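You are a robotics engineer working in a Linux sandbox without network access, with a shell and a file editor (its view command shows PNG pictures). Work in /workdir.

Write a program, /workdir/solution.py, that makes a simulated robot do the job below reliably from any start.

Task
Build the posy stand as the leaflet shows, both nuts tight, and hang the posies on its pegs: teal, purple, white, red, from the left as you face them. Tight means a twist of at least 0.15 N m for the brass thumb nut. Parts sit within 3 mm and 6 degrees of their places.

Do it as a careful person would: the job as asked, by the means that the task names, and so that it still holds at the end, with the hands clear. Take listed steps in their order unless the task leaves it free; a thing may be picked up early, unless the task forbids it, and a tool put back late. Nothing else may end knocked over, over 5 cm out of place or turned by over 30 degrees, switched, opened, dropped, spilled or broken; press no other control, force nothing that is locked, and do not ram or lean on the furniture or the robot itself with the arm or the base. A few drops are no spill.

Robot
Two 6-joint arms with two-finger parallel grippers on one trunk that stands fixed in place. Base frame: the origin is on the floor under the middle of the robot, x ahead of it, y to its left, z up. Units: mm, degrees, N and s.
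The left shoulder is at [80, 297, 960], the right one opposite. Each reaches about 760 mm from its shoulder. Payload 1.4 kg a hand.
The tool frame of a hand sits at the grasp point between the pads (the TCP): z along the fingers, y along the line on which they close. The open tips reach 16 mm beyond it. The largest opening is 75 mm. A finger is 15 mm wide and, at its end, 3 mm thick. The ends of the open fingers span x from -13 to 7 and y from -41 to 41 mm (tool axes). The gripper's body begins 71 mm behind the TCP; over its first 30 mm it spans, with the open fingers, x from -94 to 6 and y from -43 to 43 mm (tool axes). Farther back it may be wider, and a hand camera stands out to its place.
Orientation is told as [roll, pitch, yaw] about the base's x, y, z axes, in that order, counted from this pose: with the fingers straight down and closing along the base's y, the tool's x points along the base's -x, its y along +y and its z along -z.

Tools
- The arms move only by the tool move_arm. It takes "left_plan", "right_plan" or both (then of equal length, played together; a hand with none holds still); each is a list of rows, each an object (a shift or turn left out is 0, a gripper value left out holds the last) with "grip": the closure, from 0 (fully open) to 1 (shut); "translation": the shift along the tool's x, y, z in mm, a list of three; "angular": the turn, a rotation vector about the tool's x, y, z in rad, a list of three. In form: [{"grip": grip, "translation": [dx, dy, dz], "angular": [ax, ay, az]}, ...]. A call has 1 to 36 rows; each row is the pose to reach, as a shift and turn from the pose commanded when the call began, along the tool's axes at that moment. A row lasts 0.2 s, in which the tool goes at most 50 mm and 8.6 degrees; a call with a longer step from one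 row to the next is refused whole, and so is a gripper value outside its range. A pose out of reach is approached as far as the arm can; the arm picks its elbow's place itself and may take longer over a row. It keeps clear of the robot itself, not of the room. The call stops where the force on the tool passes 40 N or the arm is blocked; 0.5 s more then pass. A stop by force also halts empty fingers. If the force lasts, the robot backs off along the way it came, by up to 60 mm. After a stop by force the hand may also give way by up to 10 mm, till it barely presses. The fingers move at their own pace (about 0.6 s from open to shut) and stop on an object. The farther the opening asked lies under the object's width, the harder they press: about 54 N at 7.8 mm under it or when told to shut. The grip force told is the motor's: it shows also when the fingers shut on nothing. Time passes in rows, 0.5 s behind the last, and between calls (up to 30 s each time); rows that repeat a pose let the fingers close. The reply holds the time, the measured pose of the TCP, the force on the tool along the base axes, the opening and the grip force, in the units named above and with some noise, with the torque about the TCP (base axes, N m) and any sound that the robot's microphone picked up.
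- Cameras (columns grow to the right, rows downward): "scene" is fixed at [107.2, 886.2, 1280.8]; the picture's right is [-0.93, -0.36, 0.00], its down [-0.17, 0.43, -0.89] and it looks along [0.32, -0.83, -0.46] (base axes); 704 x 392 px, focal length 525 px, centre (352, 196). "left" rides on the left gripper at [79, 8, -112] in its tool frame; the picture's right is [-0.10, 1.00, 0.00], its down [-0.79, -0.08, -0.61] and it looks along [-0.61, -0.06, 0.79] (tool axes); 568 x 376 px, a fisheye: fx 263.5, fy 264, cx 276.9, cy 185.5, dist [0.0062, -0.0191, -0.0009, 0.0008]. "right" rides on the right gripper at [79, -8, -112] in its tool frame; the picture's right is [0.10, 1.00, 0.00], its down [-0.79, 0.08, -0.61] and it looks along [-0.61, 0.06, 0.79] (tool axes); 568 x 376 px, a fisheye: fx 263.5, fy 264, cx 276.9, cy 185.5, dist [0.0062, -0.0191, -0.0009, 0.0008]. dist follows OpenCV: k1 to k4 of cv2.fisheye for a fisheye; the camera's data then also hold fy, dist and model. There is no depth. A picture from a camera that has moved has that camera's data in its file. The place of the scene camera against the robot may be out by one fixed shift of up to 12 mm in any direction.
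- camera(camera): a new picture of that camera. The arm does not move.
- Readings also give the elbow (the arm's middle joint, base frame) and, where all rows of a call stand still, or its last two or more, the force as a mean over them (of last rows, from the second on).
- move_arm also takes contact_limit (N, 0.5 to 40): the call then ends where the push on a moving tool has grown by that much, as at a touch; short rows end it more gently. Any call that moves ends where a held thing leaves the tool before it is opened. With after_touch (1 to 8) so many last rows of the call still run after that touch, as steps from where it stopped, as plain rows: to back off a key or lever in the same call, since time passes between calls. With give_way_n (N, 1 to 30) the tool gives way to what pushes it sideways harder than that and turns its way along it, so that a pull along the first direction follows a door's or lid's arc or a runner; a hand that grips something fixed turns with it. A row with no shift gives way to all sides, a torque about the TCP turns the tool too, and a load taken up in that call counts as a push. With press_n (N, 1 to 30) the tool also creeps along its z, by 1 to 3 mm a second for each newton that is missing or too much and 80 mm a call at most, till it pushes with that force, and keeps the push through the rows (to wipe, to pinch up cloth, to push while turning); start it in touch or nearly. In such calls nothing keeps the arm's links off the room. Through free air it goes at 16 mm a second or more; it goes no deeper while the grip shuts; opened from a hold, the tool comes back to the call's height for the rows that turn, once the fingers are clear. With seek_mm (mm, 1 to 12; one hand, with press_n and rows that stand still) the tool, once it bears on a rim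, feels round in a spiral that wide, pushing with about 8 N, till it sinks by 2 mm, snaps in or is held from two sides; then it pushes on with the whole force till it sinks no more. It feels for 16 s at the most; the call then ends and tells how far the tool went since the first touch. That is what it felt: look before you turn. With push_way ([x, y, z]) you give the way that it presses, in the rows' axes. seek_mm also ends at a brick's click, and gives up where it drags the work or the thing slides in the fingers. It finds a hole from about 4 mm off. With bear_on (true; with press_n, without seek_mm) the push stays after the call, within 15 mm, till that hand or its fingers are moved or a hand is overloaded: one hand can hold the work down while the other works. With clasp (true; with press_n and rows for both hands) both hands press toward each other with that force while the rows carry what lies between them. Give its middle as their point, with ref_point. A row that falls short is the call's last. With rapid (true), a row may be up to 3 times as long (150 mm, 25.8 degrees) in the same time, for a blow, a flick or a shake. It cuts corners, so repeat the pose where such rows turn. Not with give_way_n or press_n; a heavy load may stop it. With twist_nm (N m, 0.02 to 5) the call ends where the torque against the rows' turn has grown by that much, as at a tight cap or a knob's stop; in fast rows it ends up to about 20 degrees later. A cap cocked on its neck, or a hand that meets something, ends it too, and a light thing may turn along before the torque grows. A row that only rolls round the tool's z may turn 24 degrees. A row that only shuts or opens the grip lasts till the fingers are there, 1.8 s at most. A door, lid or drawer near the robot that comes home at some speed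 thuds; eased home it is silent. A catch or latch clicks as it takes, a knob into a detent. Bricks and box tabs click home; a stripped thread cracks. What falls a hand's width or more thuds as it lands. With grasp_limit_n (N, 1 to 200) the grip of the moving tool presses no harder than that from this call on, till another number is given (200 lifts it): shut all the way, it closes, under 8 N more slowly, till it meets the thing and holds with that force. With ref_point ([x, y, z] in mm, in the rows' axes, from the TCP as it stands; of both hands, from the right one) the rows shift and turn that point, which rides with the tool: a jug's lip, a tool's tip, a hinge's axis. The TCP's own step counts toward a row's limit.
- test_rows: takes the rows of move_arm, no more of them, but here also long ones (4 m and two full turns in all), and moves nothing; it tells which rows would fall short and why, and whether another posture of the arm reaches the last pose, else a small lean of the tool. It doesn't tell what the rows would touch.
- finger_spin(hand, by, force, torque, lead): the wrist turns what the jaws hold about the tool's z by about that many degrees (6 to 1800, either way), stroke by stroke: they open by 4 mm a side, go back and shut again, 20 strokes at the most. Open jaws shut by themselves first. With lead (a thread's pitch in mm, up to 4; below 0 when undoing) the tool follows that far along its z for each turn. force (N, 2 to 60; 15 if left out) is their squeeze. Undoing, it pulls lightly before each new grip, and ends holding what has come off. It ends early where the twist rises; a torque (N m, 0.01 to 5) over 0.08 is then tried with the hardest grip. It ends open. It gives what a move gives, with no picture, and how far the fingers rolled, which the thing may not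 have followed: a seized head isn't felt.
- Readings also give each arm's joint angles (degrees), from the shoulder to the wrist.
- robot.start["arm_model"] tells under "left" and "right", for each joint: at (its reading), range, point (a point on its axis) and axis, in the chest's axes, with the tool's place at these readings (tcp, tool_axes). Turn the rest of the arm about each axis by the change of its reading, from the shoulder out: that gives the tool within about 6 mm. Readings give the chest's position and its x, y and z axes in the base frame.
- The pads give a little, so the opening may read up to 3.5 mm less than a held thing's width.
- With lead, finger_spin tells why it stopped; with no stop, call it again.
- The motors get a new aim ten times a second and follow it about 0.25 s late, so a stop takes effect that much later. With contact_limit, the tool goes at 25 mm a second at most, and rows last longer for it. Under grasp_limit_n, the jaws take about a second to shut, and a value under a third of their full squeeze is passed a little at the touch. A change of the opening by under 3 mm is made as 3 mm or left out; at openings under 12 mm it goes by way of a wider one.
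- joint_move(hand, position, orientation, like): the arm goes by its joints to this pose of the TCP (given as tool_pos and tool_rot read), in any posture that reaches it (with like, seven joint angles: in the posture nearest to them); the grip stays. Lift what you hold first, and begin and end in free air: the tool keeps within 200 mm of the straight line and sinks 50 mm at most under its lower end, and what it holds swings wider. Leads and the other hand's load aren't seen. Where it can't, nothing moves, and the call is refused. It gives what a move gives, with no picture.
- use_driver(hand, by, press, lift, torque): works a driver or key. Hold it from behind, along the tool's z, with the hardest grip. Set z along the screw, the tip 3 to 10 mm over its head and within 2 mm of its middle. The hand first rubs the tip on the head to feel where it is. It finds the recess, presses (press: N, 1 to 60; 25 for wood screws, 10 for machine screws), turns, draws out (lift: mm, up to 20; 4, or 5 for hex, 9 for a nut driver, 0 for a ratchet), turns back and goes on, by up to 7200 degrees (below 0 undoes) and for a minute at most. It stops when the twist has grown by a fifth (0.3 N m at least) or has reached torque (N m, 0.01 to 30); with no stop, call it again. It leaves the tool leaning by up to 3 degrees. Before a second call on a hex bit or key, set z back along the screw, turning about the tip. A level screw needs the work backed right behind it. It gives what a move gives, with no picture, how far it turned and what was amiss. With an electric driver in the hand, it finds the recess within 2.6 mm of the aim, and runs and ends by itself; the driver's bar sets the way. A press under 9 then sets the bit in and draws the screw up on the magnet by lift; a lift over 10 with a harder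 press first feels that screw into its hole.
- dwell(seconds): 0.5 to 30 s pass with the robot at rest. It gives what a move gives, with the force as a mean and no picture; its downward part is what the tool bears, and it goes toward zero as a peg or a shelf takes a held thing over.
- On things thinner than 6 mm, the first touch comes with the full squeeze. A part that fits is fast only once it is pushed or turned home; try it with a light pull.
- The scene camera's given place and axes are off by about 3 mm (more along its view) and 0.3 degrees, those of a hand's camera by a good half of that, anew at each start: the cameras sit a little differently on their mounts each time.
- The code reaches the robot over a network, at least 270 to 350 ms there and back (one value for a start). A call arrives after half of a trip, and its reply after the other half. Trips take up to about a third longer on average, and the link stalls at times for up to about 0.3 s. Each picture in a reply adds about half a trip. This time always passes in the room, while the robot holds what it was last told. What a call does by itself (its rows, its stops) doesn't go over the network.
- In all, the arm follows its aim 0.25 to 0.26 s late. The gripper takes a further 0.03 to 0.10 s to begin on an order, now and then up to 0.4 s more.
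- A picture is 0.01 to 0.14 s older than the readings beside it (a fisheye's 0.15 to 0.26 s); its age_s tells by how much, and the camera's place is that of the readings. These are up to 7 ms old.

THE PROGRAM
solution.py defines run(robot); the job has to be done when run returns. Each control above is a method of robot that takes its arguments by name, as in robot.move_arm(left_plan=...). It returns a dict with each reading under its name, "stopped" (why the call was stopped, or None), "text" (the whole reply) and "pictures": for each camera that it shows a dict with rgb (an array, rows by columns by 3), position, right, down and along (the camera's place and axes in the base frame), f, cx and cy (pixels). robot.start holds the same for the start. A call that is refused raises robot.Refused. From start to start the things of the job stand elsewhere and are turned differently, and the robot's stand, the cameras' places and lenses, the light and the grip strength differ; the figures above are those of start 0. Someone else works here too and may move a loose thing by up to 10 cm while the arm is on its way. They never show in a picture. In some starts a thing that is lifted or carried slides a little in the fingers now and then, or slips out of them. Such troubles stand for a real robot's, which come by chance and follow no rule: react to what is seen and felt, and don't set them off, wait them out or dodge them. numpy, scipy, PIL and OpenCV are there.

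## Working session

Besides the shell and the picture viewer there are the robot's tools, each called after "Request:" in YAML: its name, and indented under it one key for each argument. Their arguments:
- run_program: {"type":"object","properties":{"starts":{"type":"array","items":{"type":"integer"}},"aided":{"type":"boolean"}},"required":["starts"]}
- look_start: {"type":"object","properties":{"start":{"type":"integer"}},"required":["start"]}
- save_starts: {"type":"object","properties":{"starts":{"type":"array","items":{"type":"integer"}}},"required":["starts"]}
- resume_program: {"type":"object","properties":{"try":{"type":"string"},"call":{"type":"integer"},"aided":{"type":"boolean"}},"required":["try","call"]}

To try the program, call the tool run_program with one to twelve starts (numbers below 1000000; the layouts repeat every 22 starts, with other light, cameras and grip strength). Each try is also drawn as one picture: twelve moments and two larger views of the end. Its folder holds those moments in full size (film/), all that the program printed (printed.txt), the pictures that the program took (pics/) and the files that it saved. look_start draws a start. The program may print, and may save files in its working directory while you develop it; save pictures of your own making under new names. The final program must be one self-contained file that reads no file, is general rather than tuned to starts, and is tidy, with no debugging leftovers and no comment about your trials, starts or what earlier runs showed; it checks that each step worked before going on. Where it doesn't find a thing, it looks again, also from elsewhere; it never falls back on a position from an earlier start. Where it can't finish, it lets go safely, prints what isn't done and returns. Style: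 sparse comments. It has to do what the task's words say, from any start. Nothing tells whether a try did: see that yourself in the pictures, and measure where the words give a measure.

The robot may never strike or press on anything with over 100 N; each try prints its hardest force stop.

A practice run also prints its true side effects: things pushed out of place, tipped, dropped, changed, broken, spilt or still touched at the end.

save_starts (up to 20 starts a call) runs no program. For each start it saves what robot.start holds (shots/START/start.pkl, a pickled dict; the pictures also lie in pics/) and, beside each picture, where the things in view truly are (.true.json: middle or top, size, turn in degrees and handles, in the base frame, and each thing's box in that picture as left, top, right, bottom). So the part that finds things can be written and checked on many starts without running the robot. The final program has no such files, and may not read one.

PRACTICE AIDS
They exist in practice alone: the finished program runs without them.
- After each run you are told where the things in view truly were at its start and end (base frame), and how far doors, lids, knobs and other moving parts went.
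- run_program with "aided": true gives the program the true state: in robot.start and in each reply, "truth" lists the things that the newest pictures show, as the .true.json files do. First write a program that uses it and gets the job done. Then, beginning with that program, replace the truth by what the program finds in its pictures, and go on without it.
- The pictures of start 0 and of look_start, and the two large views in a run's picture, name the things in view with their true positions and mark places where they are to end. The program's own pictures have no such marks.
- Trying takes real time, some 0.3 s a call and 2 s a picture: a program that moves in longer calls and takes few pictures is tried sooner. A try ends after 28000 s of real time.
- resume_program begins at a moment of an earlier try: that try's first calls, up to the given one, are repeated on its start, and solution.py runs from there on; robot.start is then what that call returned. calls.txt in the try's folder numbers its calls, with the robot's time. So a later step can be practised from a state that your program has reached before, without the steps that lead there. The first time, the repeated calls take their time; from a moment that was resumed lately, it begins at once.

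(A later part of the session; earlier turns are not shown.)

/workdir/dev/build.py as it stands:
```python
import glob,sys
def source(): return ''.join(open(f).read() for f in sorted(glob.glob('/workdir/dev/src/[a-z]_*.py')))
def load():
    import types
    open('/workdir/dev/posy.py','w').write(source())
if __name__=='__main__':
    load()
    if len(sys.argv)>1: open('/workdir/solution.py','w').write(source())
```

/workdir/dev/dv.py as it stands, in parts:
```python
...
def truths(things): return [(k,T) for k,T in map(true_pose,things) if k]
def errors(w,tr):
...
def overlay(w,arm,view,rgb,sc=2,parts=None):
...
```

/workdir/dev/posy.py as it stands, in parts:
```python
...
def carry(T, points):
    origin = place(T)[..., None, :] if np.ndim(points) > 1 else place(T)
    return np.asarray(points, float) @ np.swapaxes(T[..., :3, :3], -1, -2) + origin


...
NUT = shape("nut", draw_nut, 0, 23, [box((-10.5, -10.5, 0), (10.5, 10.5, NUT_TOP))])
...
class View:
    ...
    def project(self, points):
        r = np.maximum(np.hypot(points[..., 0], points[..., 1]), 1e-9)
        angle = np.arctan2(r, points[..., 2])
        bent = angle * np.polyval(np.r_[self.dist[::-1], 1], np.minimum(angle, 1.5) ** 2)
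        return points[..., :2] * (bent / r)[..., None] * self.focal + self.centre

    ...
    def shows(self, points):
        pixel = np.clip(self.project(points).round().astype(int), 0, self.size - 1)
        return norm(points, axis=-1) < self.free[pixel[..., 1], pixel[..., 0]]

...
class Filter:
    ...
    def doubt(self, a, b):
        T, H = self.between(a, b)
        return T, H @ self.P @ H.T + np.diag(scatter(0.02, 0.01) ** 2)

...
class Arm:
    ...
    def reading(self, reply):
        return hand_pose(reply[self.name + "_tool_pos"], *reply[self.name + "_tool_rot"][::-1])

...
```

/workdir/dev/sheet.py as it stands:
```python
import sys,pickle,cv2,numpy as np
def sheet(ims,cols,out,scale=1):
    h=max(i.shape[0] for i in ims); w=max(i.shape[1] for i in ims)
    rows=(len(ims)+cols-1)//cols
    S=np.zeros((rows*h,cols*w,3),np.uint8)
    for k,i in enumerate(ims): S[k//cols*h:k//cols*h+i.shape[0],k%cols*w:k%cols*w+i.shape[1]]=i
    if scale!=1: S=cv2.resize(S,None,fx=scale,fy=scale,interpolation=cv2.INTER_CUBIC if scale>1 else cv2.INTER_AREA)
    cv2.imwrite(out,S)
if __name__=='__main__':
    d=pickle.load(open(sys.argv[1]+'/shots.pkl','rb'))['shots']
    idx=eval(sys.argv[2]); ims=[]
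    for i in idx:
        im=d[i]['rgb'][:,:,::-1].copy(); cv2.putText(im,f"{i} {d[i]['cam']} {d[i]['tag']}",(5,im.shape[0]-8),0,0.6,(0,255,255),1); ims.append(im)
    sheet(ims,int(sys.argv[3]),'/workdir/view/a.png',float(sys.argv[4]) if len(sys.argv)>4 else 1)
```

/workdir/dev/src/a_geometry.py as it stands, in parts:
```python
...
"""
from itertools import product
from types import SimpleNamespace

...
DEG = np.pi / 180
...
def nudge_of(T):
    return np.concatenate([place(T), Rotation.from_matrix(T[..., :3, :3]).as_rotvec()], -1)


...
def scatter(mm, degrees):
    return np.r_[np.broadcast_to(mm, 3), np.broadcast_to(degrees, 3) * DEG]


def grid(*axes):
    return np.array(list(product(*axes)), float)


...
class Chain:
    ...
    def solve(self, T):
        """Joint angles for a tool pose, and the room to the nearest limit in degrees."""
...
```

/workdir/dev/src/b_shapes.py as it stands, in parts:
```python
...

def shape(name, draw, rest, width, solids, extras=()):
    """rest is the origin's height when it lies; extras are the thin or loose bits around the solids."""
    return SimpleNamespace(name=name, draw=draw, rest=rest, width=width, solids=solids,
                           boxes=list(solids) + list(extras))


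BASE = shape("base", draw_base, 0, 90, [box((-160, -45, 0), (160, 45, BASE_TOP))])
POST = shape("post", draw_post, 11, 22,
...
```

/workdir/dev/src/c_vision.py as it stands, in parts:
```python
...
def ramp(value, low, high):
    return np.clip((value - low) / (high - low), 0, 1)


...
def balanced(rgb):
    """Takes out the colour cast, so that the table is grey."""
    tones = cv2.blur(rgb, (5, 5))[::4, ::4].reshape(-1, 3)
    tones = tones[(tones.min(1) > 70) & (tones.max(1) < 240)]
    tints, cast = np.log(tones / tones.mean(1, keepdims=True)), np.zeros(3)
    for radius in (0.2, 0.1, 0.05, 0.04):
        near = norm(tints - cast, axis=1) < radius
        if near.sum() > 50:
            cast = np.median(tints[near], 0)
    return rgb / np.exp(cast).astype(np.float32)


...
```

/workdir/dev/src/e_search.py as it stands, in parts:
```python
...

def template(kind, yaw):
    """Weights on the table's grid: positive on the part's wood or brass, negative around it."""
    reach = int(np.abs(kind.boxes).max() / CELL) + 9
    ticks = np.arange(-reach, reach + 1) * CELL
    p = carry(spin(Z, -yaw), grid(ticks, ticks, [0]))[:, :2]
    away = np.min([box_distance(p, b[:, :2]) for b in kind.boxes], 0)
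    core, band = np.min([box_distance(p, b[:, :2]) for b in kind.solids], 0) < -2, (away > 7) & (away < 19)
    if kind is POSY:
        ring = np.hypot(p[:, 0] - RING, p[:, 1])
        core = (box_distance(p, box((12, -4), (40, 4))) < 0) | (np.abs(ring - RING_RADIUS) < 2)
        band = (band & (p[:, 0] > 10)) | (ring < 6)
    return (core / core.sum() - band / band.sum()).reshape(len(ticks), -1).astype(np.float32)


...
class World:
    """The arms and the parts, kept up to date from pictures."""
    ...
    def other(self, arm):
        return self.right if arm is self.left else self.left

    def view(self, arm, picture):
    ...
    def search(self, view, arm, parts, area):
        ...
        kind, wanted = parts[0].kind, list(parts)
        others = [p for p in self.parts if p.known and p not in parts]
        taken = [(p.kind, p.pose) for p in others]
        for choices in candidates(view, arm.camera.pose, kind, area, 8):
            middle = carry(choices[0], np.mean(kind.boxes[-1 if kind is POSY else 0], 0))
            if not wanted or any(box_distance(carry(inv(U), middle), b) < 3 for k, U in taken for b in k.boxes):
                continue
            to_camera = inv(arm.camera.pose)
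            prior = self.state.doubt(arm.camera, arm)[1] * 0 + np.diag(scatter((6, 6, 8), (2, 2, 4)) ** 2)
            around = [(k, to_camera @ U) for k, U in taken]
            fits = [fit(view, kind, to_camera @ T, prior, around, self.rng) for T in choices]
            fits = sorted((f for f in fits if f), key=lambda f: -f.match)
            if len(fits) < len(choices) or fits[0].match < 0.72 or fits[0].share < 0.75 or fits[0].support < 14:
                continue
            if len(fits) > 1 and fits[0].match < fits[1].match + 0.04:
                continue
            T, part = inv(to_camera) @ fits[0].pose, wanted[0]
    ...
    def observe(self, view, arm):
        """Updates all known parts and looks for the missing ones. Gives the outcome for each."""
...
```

View /workdir/view/a.png

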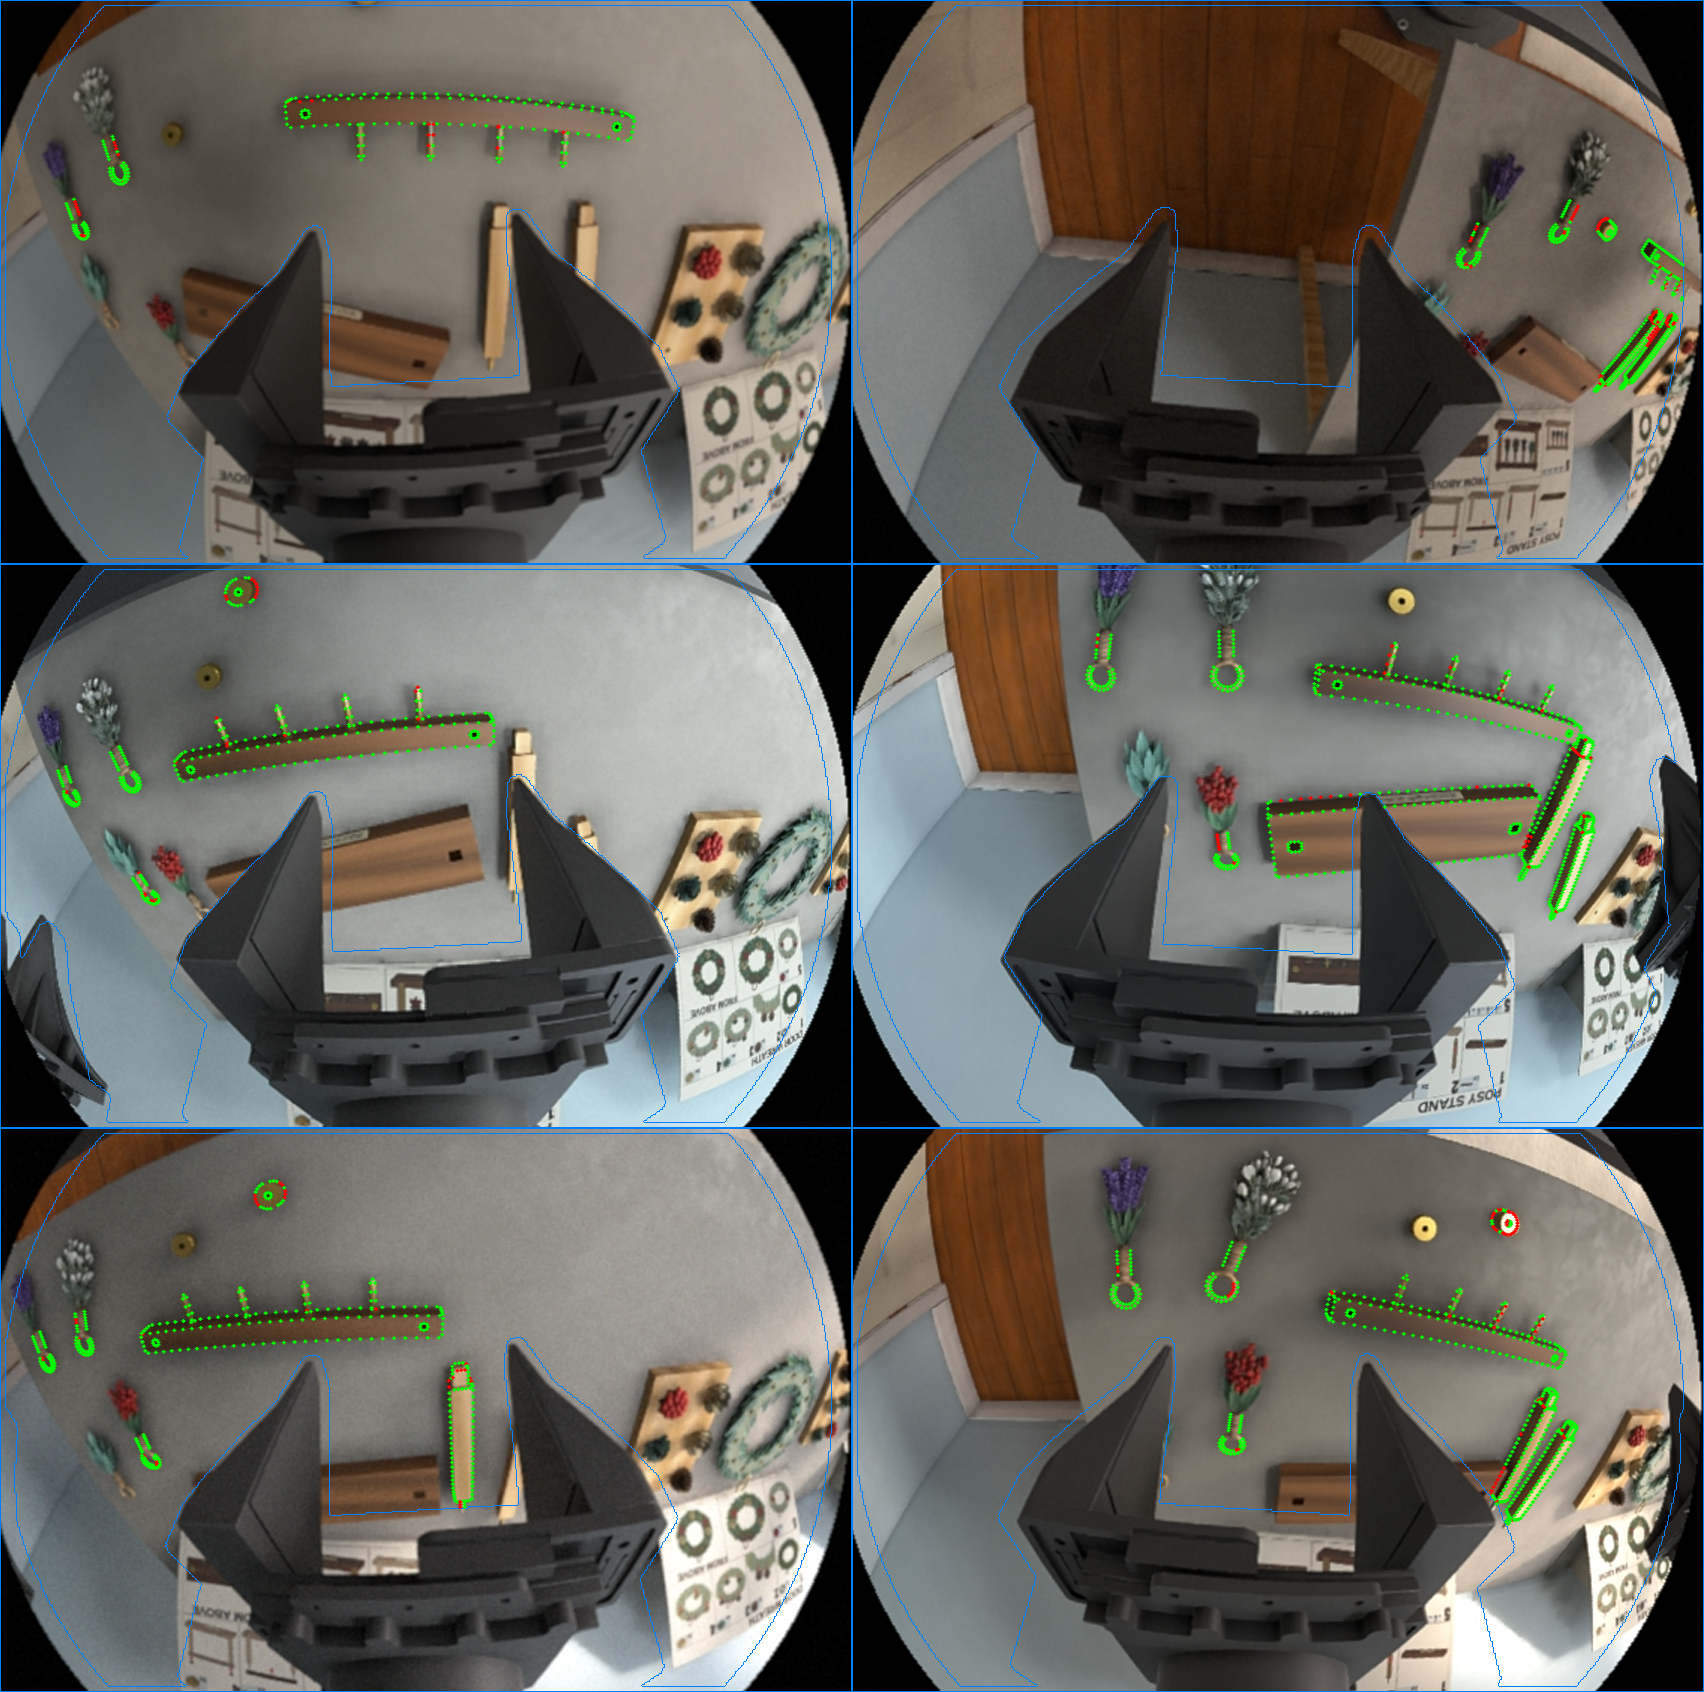

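```bash
cd /workdir/dev; python3 - <<'E'
import re
def sub(f,a,b):
    s=open('src/'+f).read(); assert s.count(a)==1,(f,a,s.count(a)); open('src/'+f,'w').write(s.replace(a,b))
sub('a_geometry.py','return np.array(list(product(*axes)), float)','return np.stack(np.meshgrid(*axes, indexing="ij"), -1).reshape(-1, len(axes)).astype(float)')
sub('a_geometry.py','from itertools import product\n','from functools import lru_cache\nfrom itertools import product\n')
sub('e_search.py','def template(kind, yaw):','@lru_cache(None)\ndef template(kind, yaw):')
sub('b_shapes.py','''def shape(name, draw, rest, width, solids, extras=()):
    """rest is the origin's height when it lies; extras are the thin or loose bits around the solids."""
    return SimpleNamespace(name=name, draw=draw, rest=rest, width=width, solids=solids,
                           boxes=list(solids) + list(extras))
''','''class Kind:
    """rest is the origin's height when the part lies; extras are the thin bits around its solids."""

    def __init__(self, name, draw, rest, width, solids, extras=()):
        self.name, self.draw, self.rest, self.width = name, draw, rest, width
        self.solids, self.boxes = solids, solids + list(extras)
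''')
s=open('src/b_shapes.py').read().replace('= shape(','= Kind('); open('src/b_shapes.py','w').write(s)
sub('c_vision.py','''    return rgb / np.exp(cast).astype(np.float32)
''','''    glare = ramp(rgb[..., :2].min(-1), 235, 252)
    return (rgb / np.exp(cast) * (1 - glare[..., None] * [0, 0, 0.35])).astype(np.float32)
''')
sub('c_vision.py','"""Takes out the colour cast, so that the table is grey."""','"""Makes the table grey, and gives brass that glares its yellow back."""')
sub('e_search.py','prior = self.state.doubt(arm.camera, arm)[1] * 0 + np.diag','prior = np.diag')
E
cat > edit.py <<'E'
def sub(f,a,b,n=1):
    f='/workdir/dev/src/'+f; s=open(f).read(); assert s.count(a)==n,(f,a,s.count(a)); open(f,'w').write(s.replace(a,b))
E
cat > t7.py <<'E'
from dv import *
import sys,time
from sheet import sheet
ims=[]; stats={}
for run in sys.argv[1:]:
    D=pickle.load(open(f'../runs/{run}/shots.pkl','rb')); w=World(D['start']); t=time.time()
    sh=[s for s in D['shots'] if s['cam']!='scene']; n=len(sh)//2
    sh=[s for p in zip(sh[:n],sh[n:]) for s in p]; line=''; pred=[]
    for i,s in enumerate(sh):
        for a in w.arms:
            a.opening=s['read'][a.name+'_gripper_width']
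        arm=w.left if s['cam']=='left' else w.right
        o=w.other(arm); keep=o.q; o.q=o.chain.solve(o.reading(s['read']))[0]
        v=w.view(arm,s); o.q=keep; C0=arm.camera.pose; seen=w.observe(v,arm)
        if i>=10: pred.append(nudge_of(inv(C0)@arm.camera.pose)/scatter(1,1))
        line+=' '+str(sum(r is True for r in seen.values()))+''.join(p.name[0] for p,r in seen.items() if r is False)
        for p,r in seen.items():
            if r is not None: stats.setdefault(p.kind.name,[]).append(p.match)
        if any(r is False for r in seen.values()) and len(ims)<6: ims.append(overlay(w,arm,v,s['rgb'],1.5))
        if i in(9,len(sh)-1):
            tr=truths([t for x in sh[max(0,i-20):i+1] for t in x['truth']]); print(i,' '.join(n+(str(e.round(1)) if e is not None else '-') for n,e in errors(w,tr)))
    print(run,f'{time.time()-t:.0f}s',line); print('pred rms',np.sqrt(np.mean(np.square(pred),0)))
    for a in w.arms: x=w.state.x; print('  ',x[a.offsets]/DEG,x[a.flex]/DEG,x[a.stand]/scatter(1,1),x[a.camera.block]/scatter(1,1))
for k,v in stats.items(): print(k,len(v),np.percentile(v,[1,5,25,50]))
if ims: sheet(ims,2,'../view/a.png')
E
python3 build.py; python3 t7.py 006_start1 006_start4 006_start9 006_start19
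```

```text
9 base[ 6.7 -4.4 -0.3] rail[ 5.8 -3.3 -0.9] post[ 8.2 -2.5 -0.4] post[ 9.3 -3.5 -0.1] teal[ 3.8 -5.  -0.2] purple[ 2.5 -4.4  0.2] white[ 3.7 -3.3 -0.2] red[ 4.3 -4.2 -0.4] nut[ 5.5 -3.3  0. ] nut[ 4.9 -3.5  0. ]
71 base[16.9 -4.3 -0.1] rail[16.  -3.6 -0.7] post[17.9 -3.  -0.2] post[18.8 -3.8  0.1] teal[14.6 -5.1  0.5] purple[14.4 -4.1  1.1] white[15.  -4.2 -0.1] red[15.3 -4.7  0.3] nut[16.  -3.6  0. ] nut[15.5 -4.1  0. ]
006_start1 52s  1 2 4 4n 3 5 6 7 8r 5 4 9 7 7 6n 7 9 6 8r 9 6n 8 7p 9 6 6 8r 8 5 5 6 8 4 7 8p 8 4 9 9 7 4 6 6 7 5 7 8 8 10 6 3twrnn 6 8 6 6 7 3 7 4 6 5w 6 4r 7 6 7 9 7 8r 6 9 7
pred rms [0.62 0.43 0.6  0.07 0.11 0.07]
   [-0.37  1.44 -0.04 -1.21  0.54 -2.18] [0.   0.02 0.02 0.41 0.57 0.3 ] [14.05 -1.66  1.76  0.17 -1.57 -0.  ] [ 0.46  1.46 -0.09 -0.06  0.13  0.07]
   [-0.19  0.54  0.32 -3.09 -0.79 -0.31] [0.   0.04 0.   0.42 0.65 0.31] [ 4.01 -1.06  0.24  0.13 -1.41 -0.  ] [-0.02  1.89  2.27 -0.    0.12  0.07]
9 base[  3.3 -30.4  -1.9] rail[  3.6 -27.1  -2.2] post[  9.6 -26.5  -1.2] post[ 13.1 -25.3  -2.3] teal- purple[-18.4  52.1   5.3] white[-24.7  52.1   5.4] red[ -2.2 -30.9  -2.9] nut[  3.8 -24.7   0. ] nut[-40.8  53.1   0. ]
71 base[  3.9 -36.3  -2.1] rail[  4.1 -32.8  -2.3] post[ 11.3 -31.9  -1.5] post[ 15.3 -30.7  -2.2] teal[ -6.6 -37.7   0.9] purple[-18.9  46.8   6. ] white[-26.1  46.1   6.6] red[ -2.9 -37.2  -1.7] nut[  4.1 -29.6   0. ] nut[-41.6  42.1   0. ]
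006_start4 99s  1 1 6 2brrn 3wr 0brpwn 4r 2brpprn 7w 2brrn 6pwn 2bn 4 3brppn 5pwn 0brpn 5 2brppn 5wn 3brpprn 6wrn 0brn 5w 2brpprn 6pw 0brprn 6wn 2brrn 5 2brpn 6wrn 0brppr 4nn 2brpnn 5w 0brppr 4 1pp 7w 2brr 7w 2brpprn 5 2brrn 5 3brpn 6w 2brppn 6w 3rppn 5wrn 2brrn 5wr 0brprn 4 2brpprn 3 2brpprn 6wrn 2brppnn 7wn 3brppn 6 1brptrn 4 1bpptr 6pwn 1brppn 3r 2brpn 7tw 1rppn
pred rms [0.67 1.16 1.13 0.17 0.3  0.19]
   [-2.01  0.84  0.49 -3.75  0.53 -1.41] [0.   0.03 0.02 0.31 0.54 0.32] [  1.33 -17.6    3.86  -0.28  -1.22  -0.  ] [-1.01 -0.37 -1.13 -0.    0.12  0.14]
   [ 5.92  0.98  0.22 -1.6  -1.56 -2.05] [0.   0.01 0.01 0.42 0.57 0.33] [-25.02  25.62   0.29   0.5   -1.8    0.01] [ 0.85 -0.01 -0.55 -0.12 -0.02 -0.08]
9 base[  2.1 -16.4  -1.8] rail[  2.3 -11.7  -1.1] post[  7.1 -14.   -1.2] post[ 8.6 -9.3 -2.3] teal[ -5.8 -16.   -0.3] purple[-5.6 -9.3 -3.1] white[-3.8 -8.6 -4.6] red[ -4.3 -15.4  -0.6] nut[ 0.  -9.9  0. ] nut[ -2.6 -10.4   0. ]
71 base[ -1.1 -21.   -2.1] rail[ -0.7 -15.3  -1.5] post[  5.5 -17.5  -1.5] post[  8.  -12.7  -2.3] teal[-11.5 -19.8  -0.4] purple[-11.6 -12.2  -1.1] white[ -8.7 -14.2  -1.6] red[ -8.2 -19.4  -1.1] nut[ -3.6 -12.2   0. ] nut[ -6.4 -11.8   0. ]
006_start9 30s  3 5 5p 9 6p 5 5n 6 9 5 9p 6 4 6 6p 7t 4 5 5n 7 6pwn 7 6pwr 6 4tpwn 5r 7p 9 5n 4 6 8 7p 8p 5n 7 6n 6 4 9 4 5 9t 5p 5 7 5 7 4n 8 5tr 6 6 8 5 6r 7 7 8 6 7tp 6 9 7 7wr 6 5pwr 5 4 7 3 7
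pred rms [0.75 0.63 0.67 0.1  0.1  0.09]
   [-1.22  0.52  0.08  1.15 -1.69 -0.47] [0.   0.03 0.01 0.47 0.73 0.32] [10.34 -5.03 -0.75  0.05 -0.81  0.01] [-0.87 -0.52 -2.03 -0.17 -0.07 -0.01]
   [-1.35  0.58  0.11 -0.27 -2.12 -1.34] [0.   0.03 0.01 0.3  0.74 0.34] [-14.01  -1.47   0.19  -0.04  -1.17  -0.01] [-0.22 -1.    0.24 -0.21  0.05  0.04]
9 base[ 8.  -6.7 -1.4] rail[-0.5 -1.7 -1.9] post[-0.1 21.8 -4.2] post[-1.2 20.8 -4. ] teal[ 3.  -8.5 -0.6] purple[ 0.7 -4.1  0.1] white[ 1.6 -2.9  0. ] red[  5.5 -21.6  -5.4] nut[-13.6  24.9   0. ] nut[ 3.3 -0.4  0. ]
71 base[2.2 5.2 0. ] rail[-4.6  4.3  0.1] post[-11.6  21.   -1.5] post[-12.2  19.5  -1.2] teal[4.1 3.8 1.4] purple[3.  2.7 1.2] white[1.8 2.3 1.2] red[ 2.5 -4.   0.2] nut[-17.1  18.1   0. ] nut[1.6 2.1 0. ]
006_start19 34s  4 2 3pt 1rn 2trn 2r 1btrn 3rptr 0bptr 4 0brppw 5rrn 1brpwn 2r 3 3rtr 0bnn 4rn 0brtpwr 4rr 1btpwrnn 2rrn 2rwrnn 2rtr 1btwrn 2rr 0brpw 4rrn 1rpwnn 2r 2tr 4rpn 0bnn 4rr 2rtpwrn 4r 3 3rn 3pwn 2rr 2rtr 3rpr 3tr 3rptr 1brptprn 3r 1rtr 4rr 1btprn 2rpn 2pwnn 3r 0rpwnn 4rrn 1btpwrnn 3rr 1rpw 3r 1b 2rn 2b 3rn 4rnn 2rr 1btwrn 3rpr 2bw 4r 2trnn 4r 3tpwn 3rr
pred rms [1.4  0.97 0.73 0.17 0.15 0.16]
   [ 1.53 -0.45  1.6   0.58 -0.1  -0.24] [ 0.    0.02 -0.01  0.52  0.27  0.32] [-7.33  2.94 -1.55 -0.52 -1.06 -0.02] [3.12 5.43 2.12 0.38 0.21 0.02]
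   [ 1.09  0.87  0.24  0.46 -2.41  2.2 ] [0.   0.04 0.01 0.33 0.91 0.3 ] [ 5.7   1.46  0.9  -0.1  -1.52  0.  ] [-0.06  1.24 -0.55  0.07 -0.02  0.01]
post 335 [0.   0.04 0.73 0.91]
base 281 [0.   0.05 0.71 0.9 ]
posy 601 [0.   0.   0.42 0.77]
nut 305 [0.   0.   0.18 0.69]
rail 246 [0.   0.   0.28 0.86]
```

View /workdir/view/a.png

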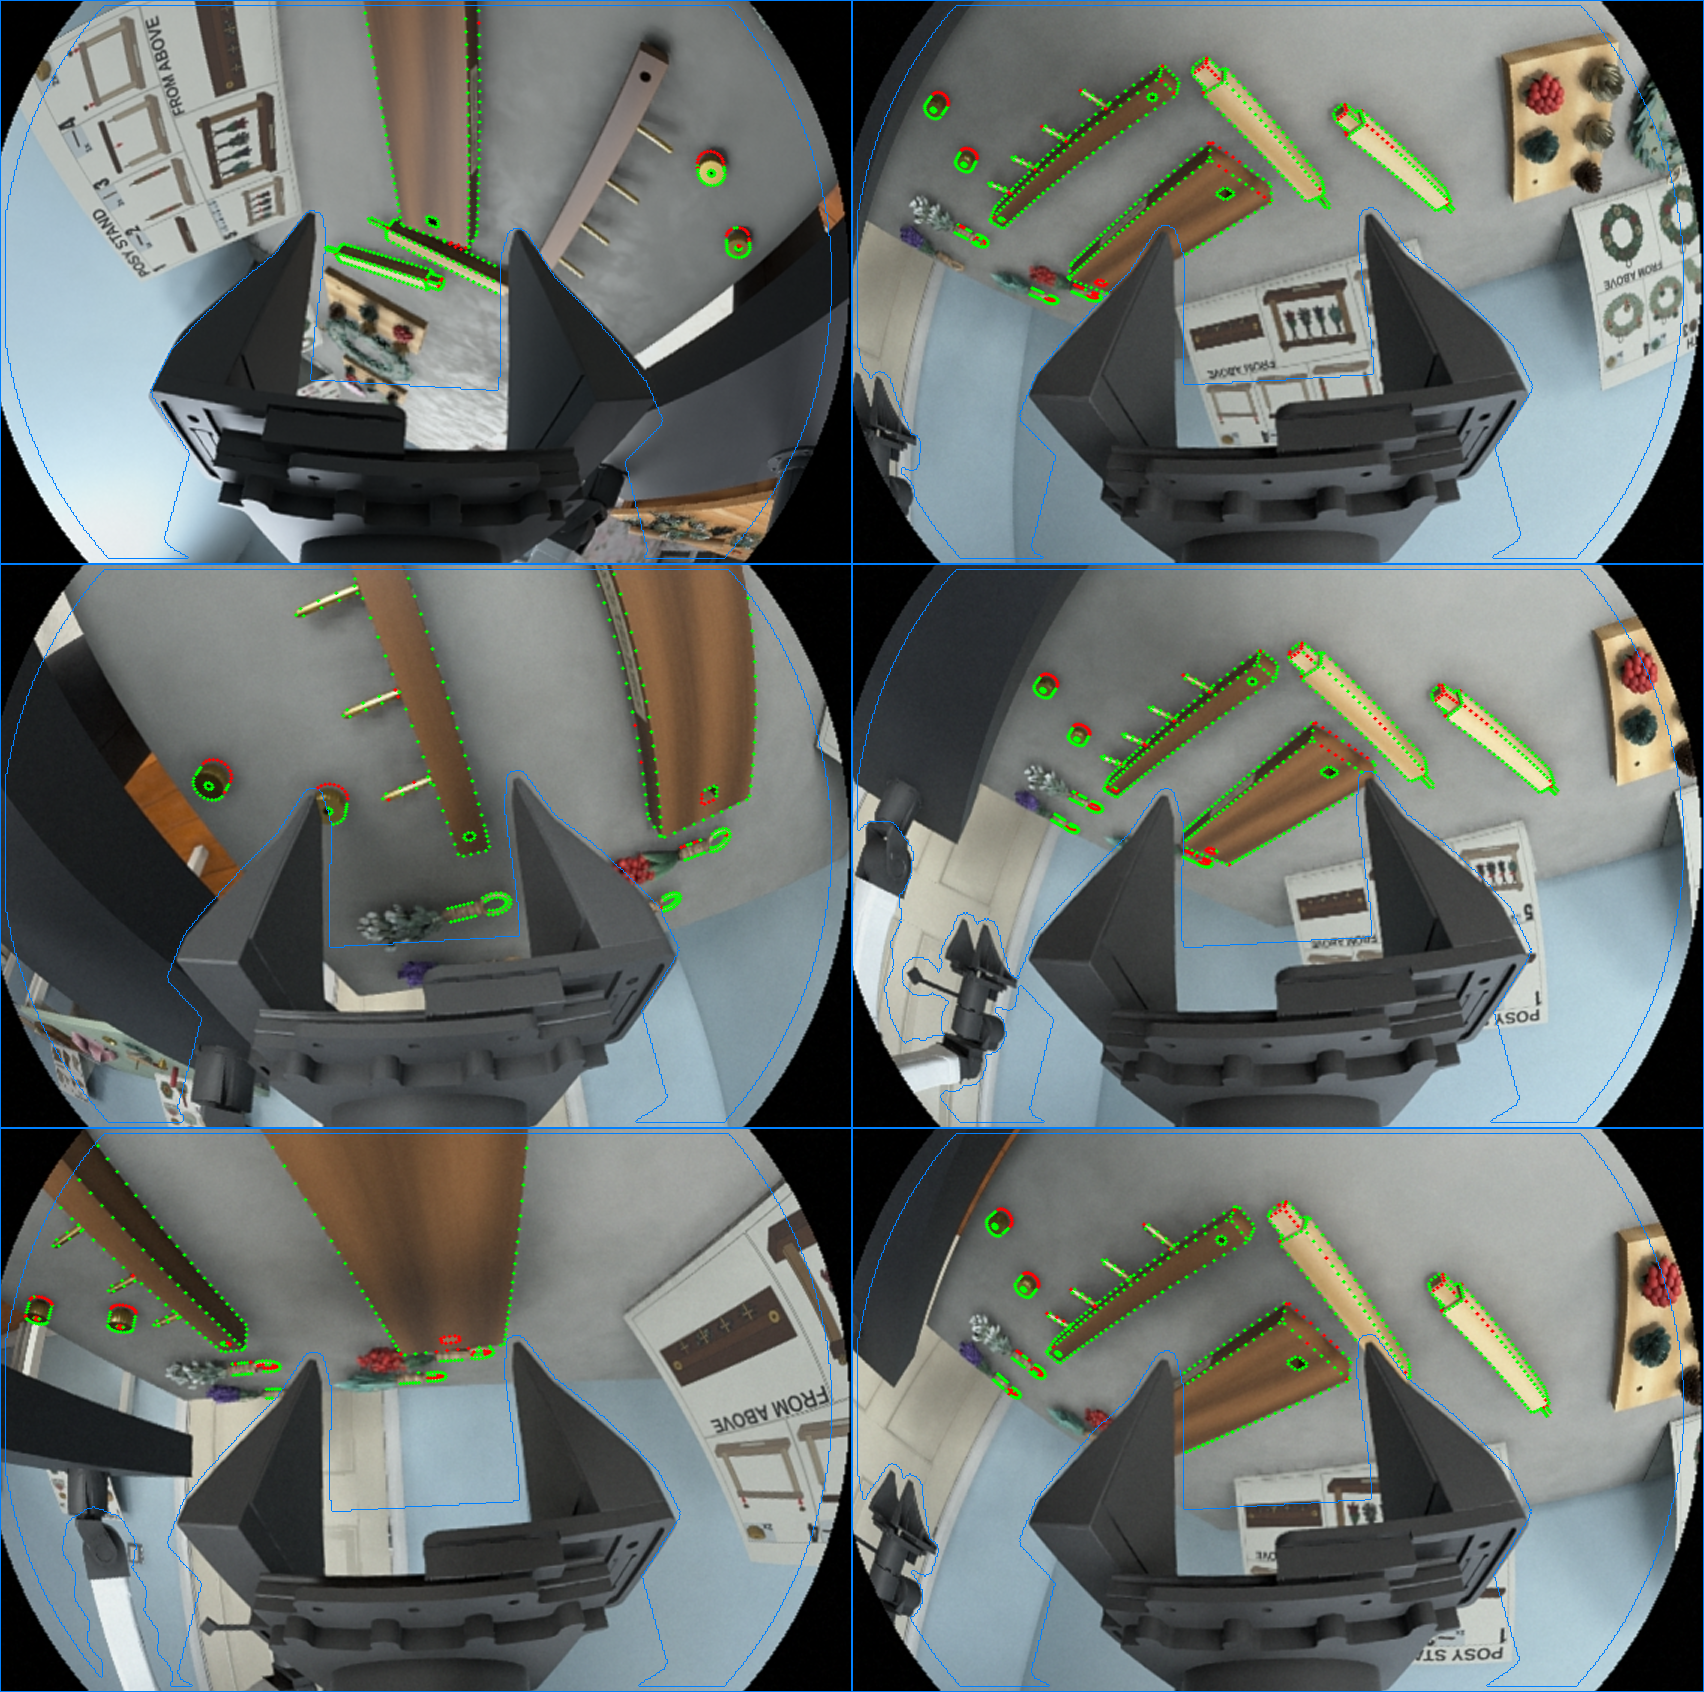

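```bash
cd /workdir/dev; cat > t8.py <<'E'
from dv import *
import sys,time
from sheet import sheet
ims=[]
for run in ['006_start1']:
    D=pickle.load(open(f'../runs/{run}/shots.pkl','rb')); w=World(D['start'])
    sh=[s for s in D['shots'] if s['cam']!='scene']; n=len(sh)//2
    sh=[s for p in zip(sh[:n],sh[n:]) for s in p]
    for i,s in enumerate(sh):
        arm=w.left if s['cam']=='left' else w.right
        v=w.view(arm,s); w.observe(v,arm)
        if i<10: continue
        for p in w.nuts+w.posts[:1]:
            T=inv(arm.camera.pose)@p.pose; c=carry(T,(0,0,7) if p.kind is NUT else (10,0,0))
            if v.shows(c) and norm(c)<215:
                sc=int(norm(c)/22); uv=v.project(c); im=overlay(w,arm,v,s['rgb'],sc,[p]); x,y=np.int32((uv+.5)*sc); im=np.pad(im,((200,200),(200,200),(0,0)))[y+50:y+350,x+50:x+350]
                ims.append((p.name,norm(c),im))
ims.sort(key=lambda a:a[:2]); sheet([a[2] for a in ims if a[0]=='nut'][:15]+[a[2] for a in ims if a[0]=='post'][:5],5,'../view/a.png')
E
python3 t8.py
```

```text
(no output)
```

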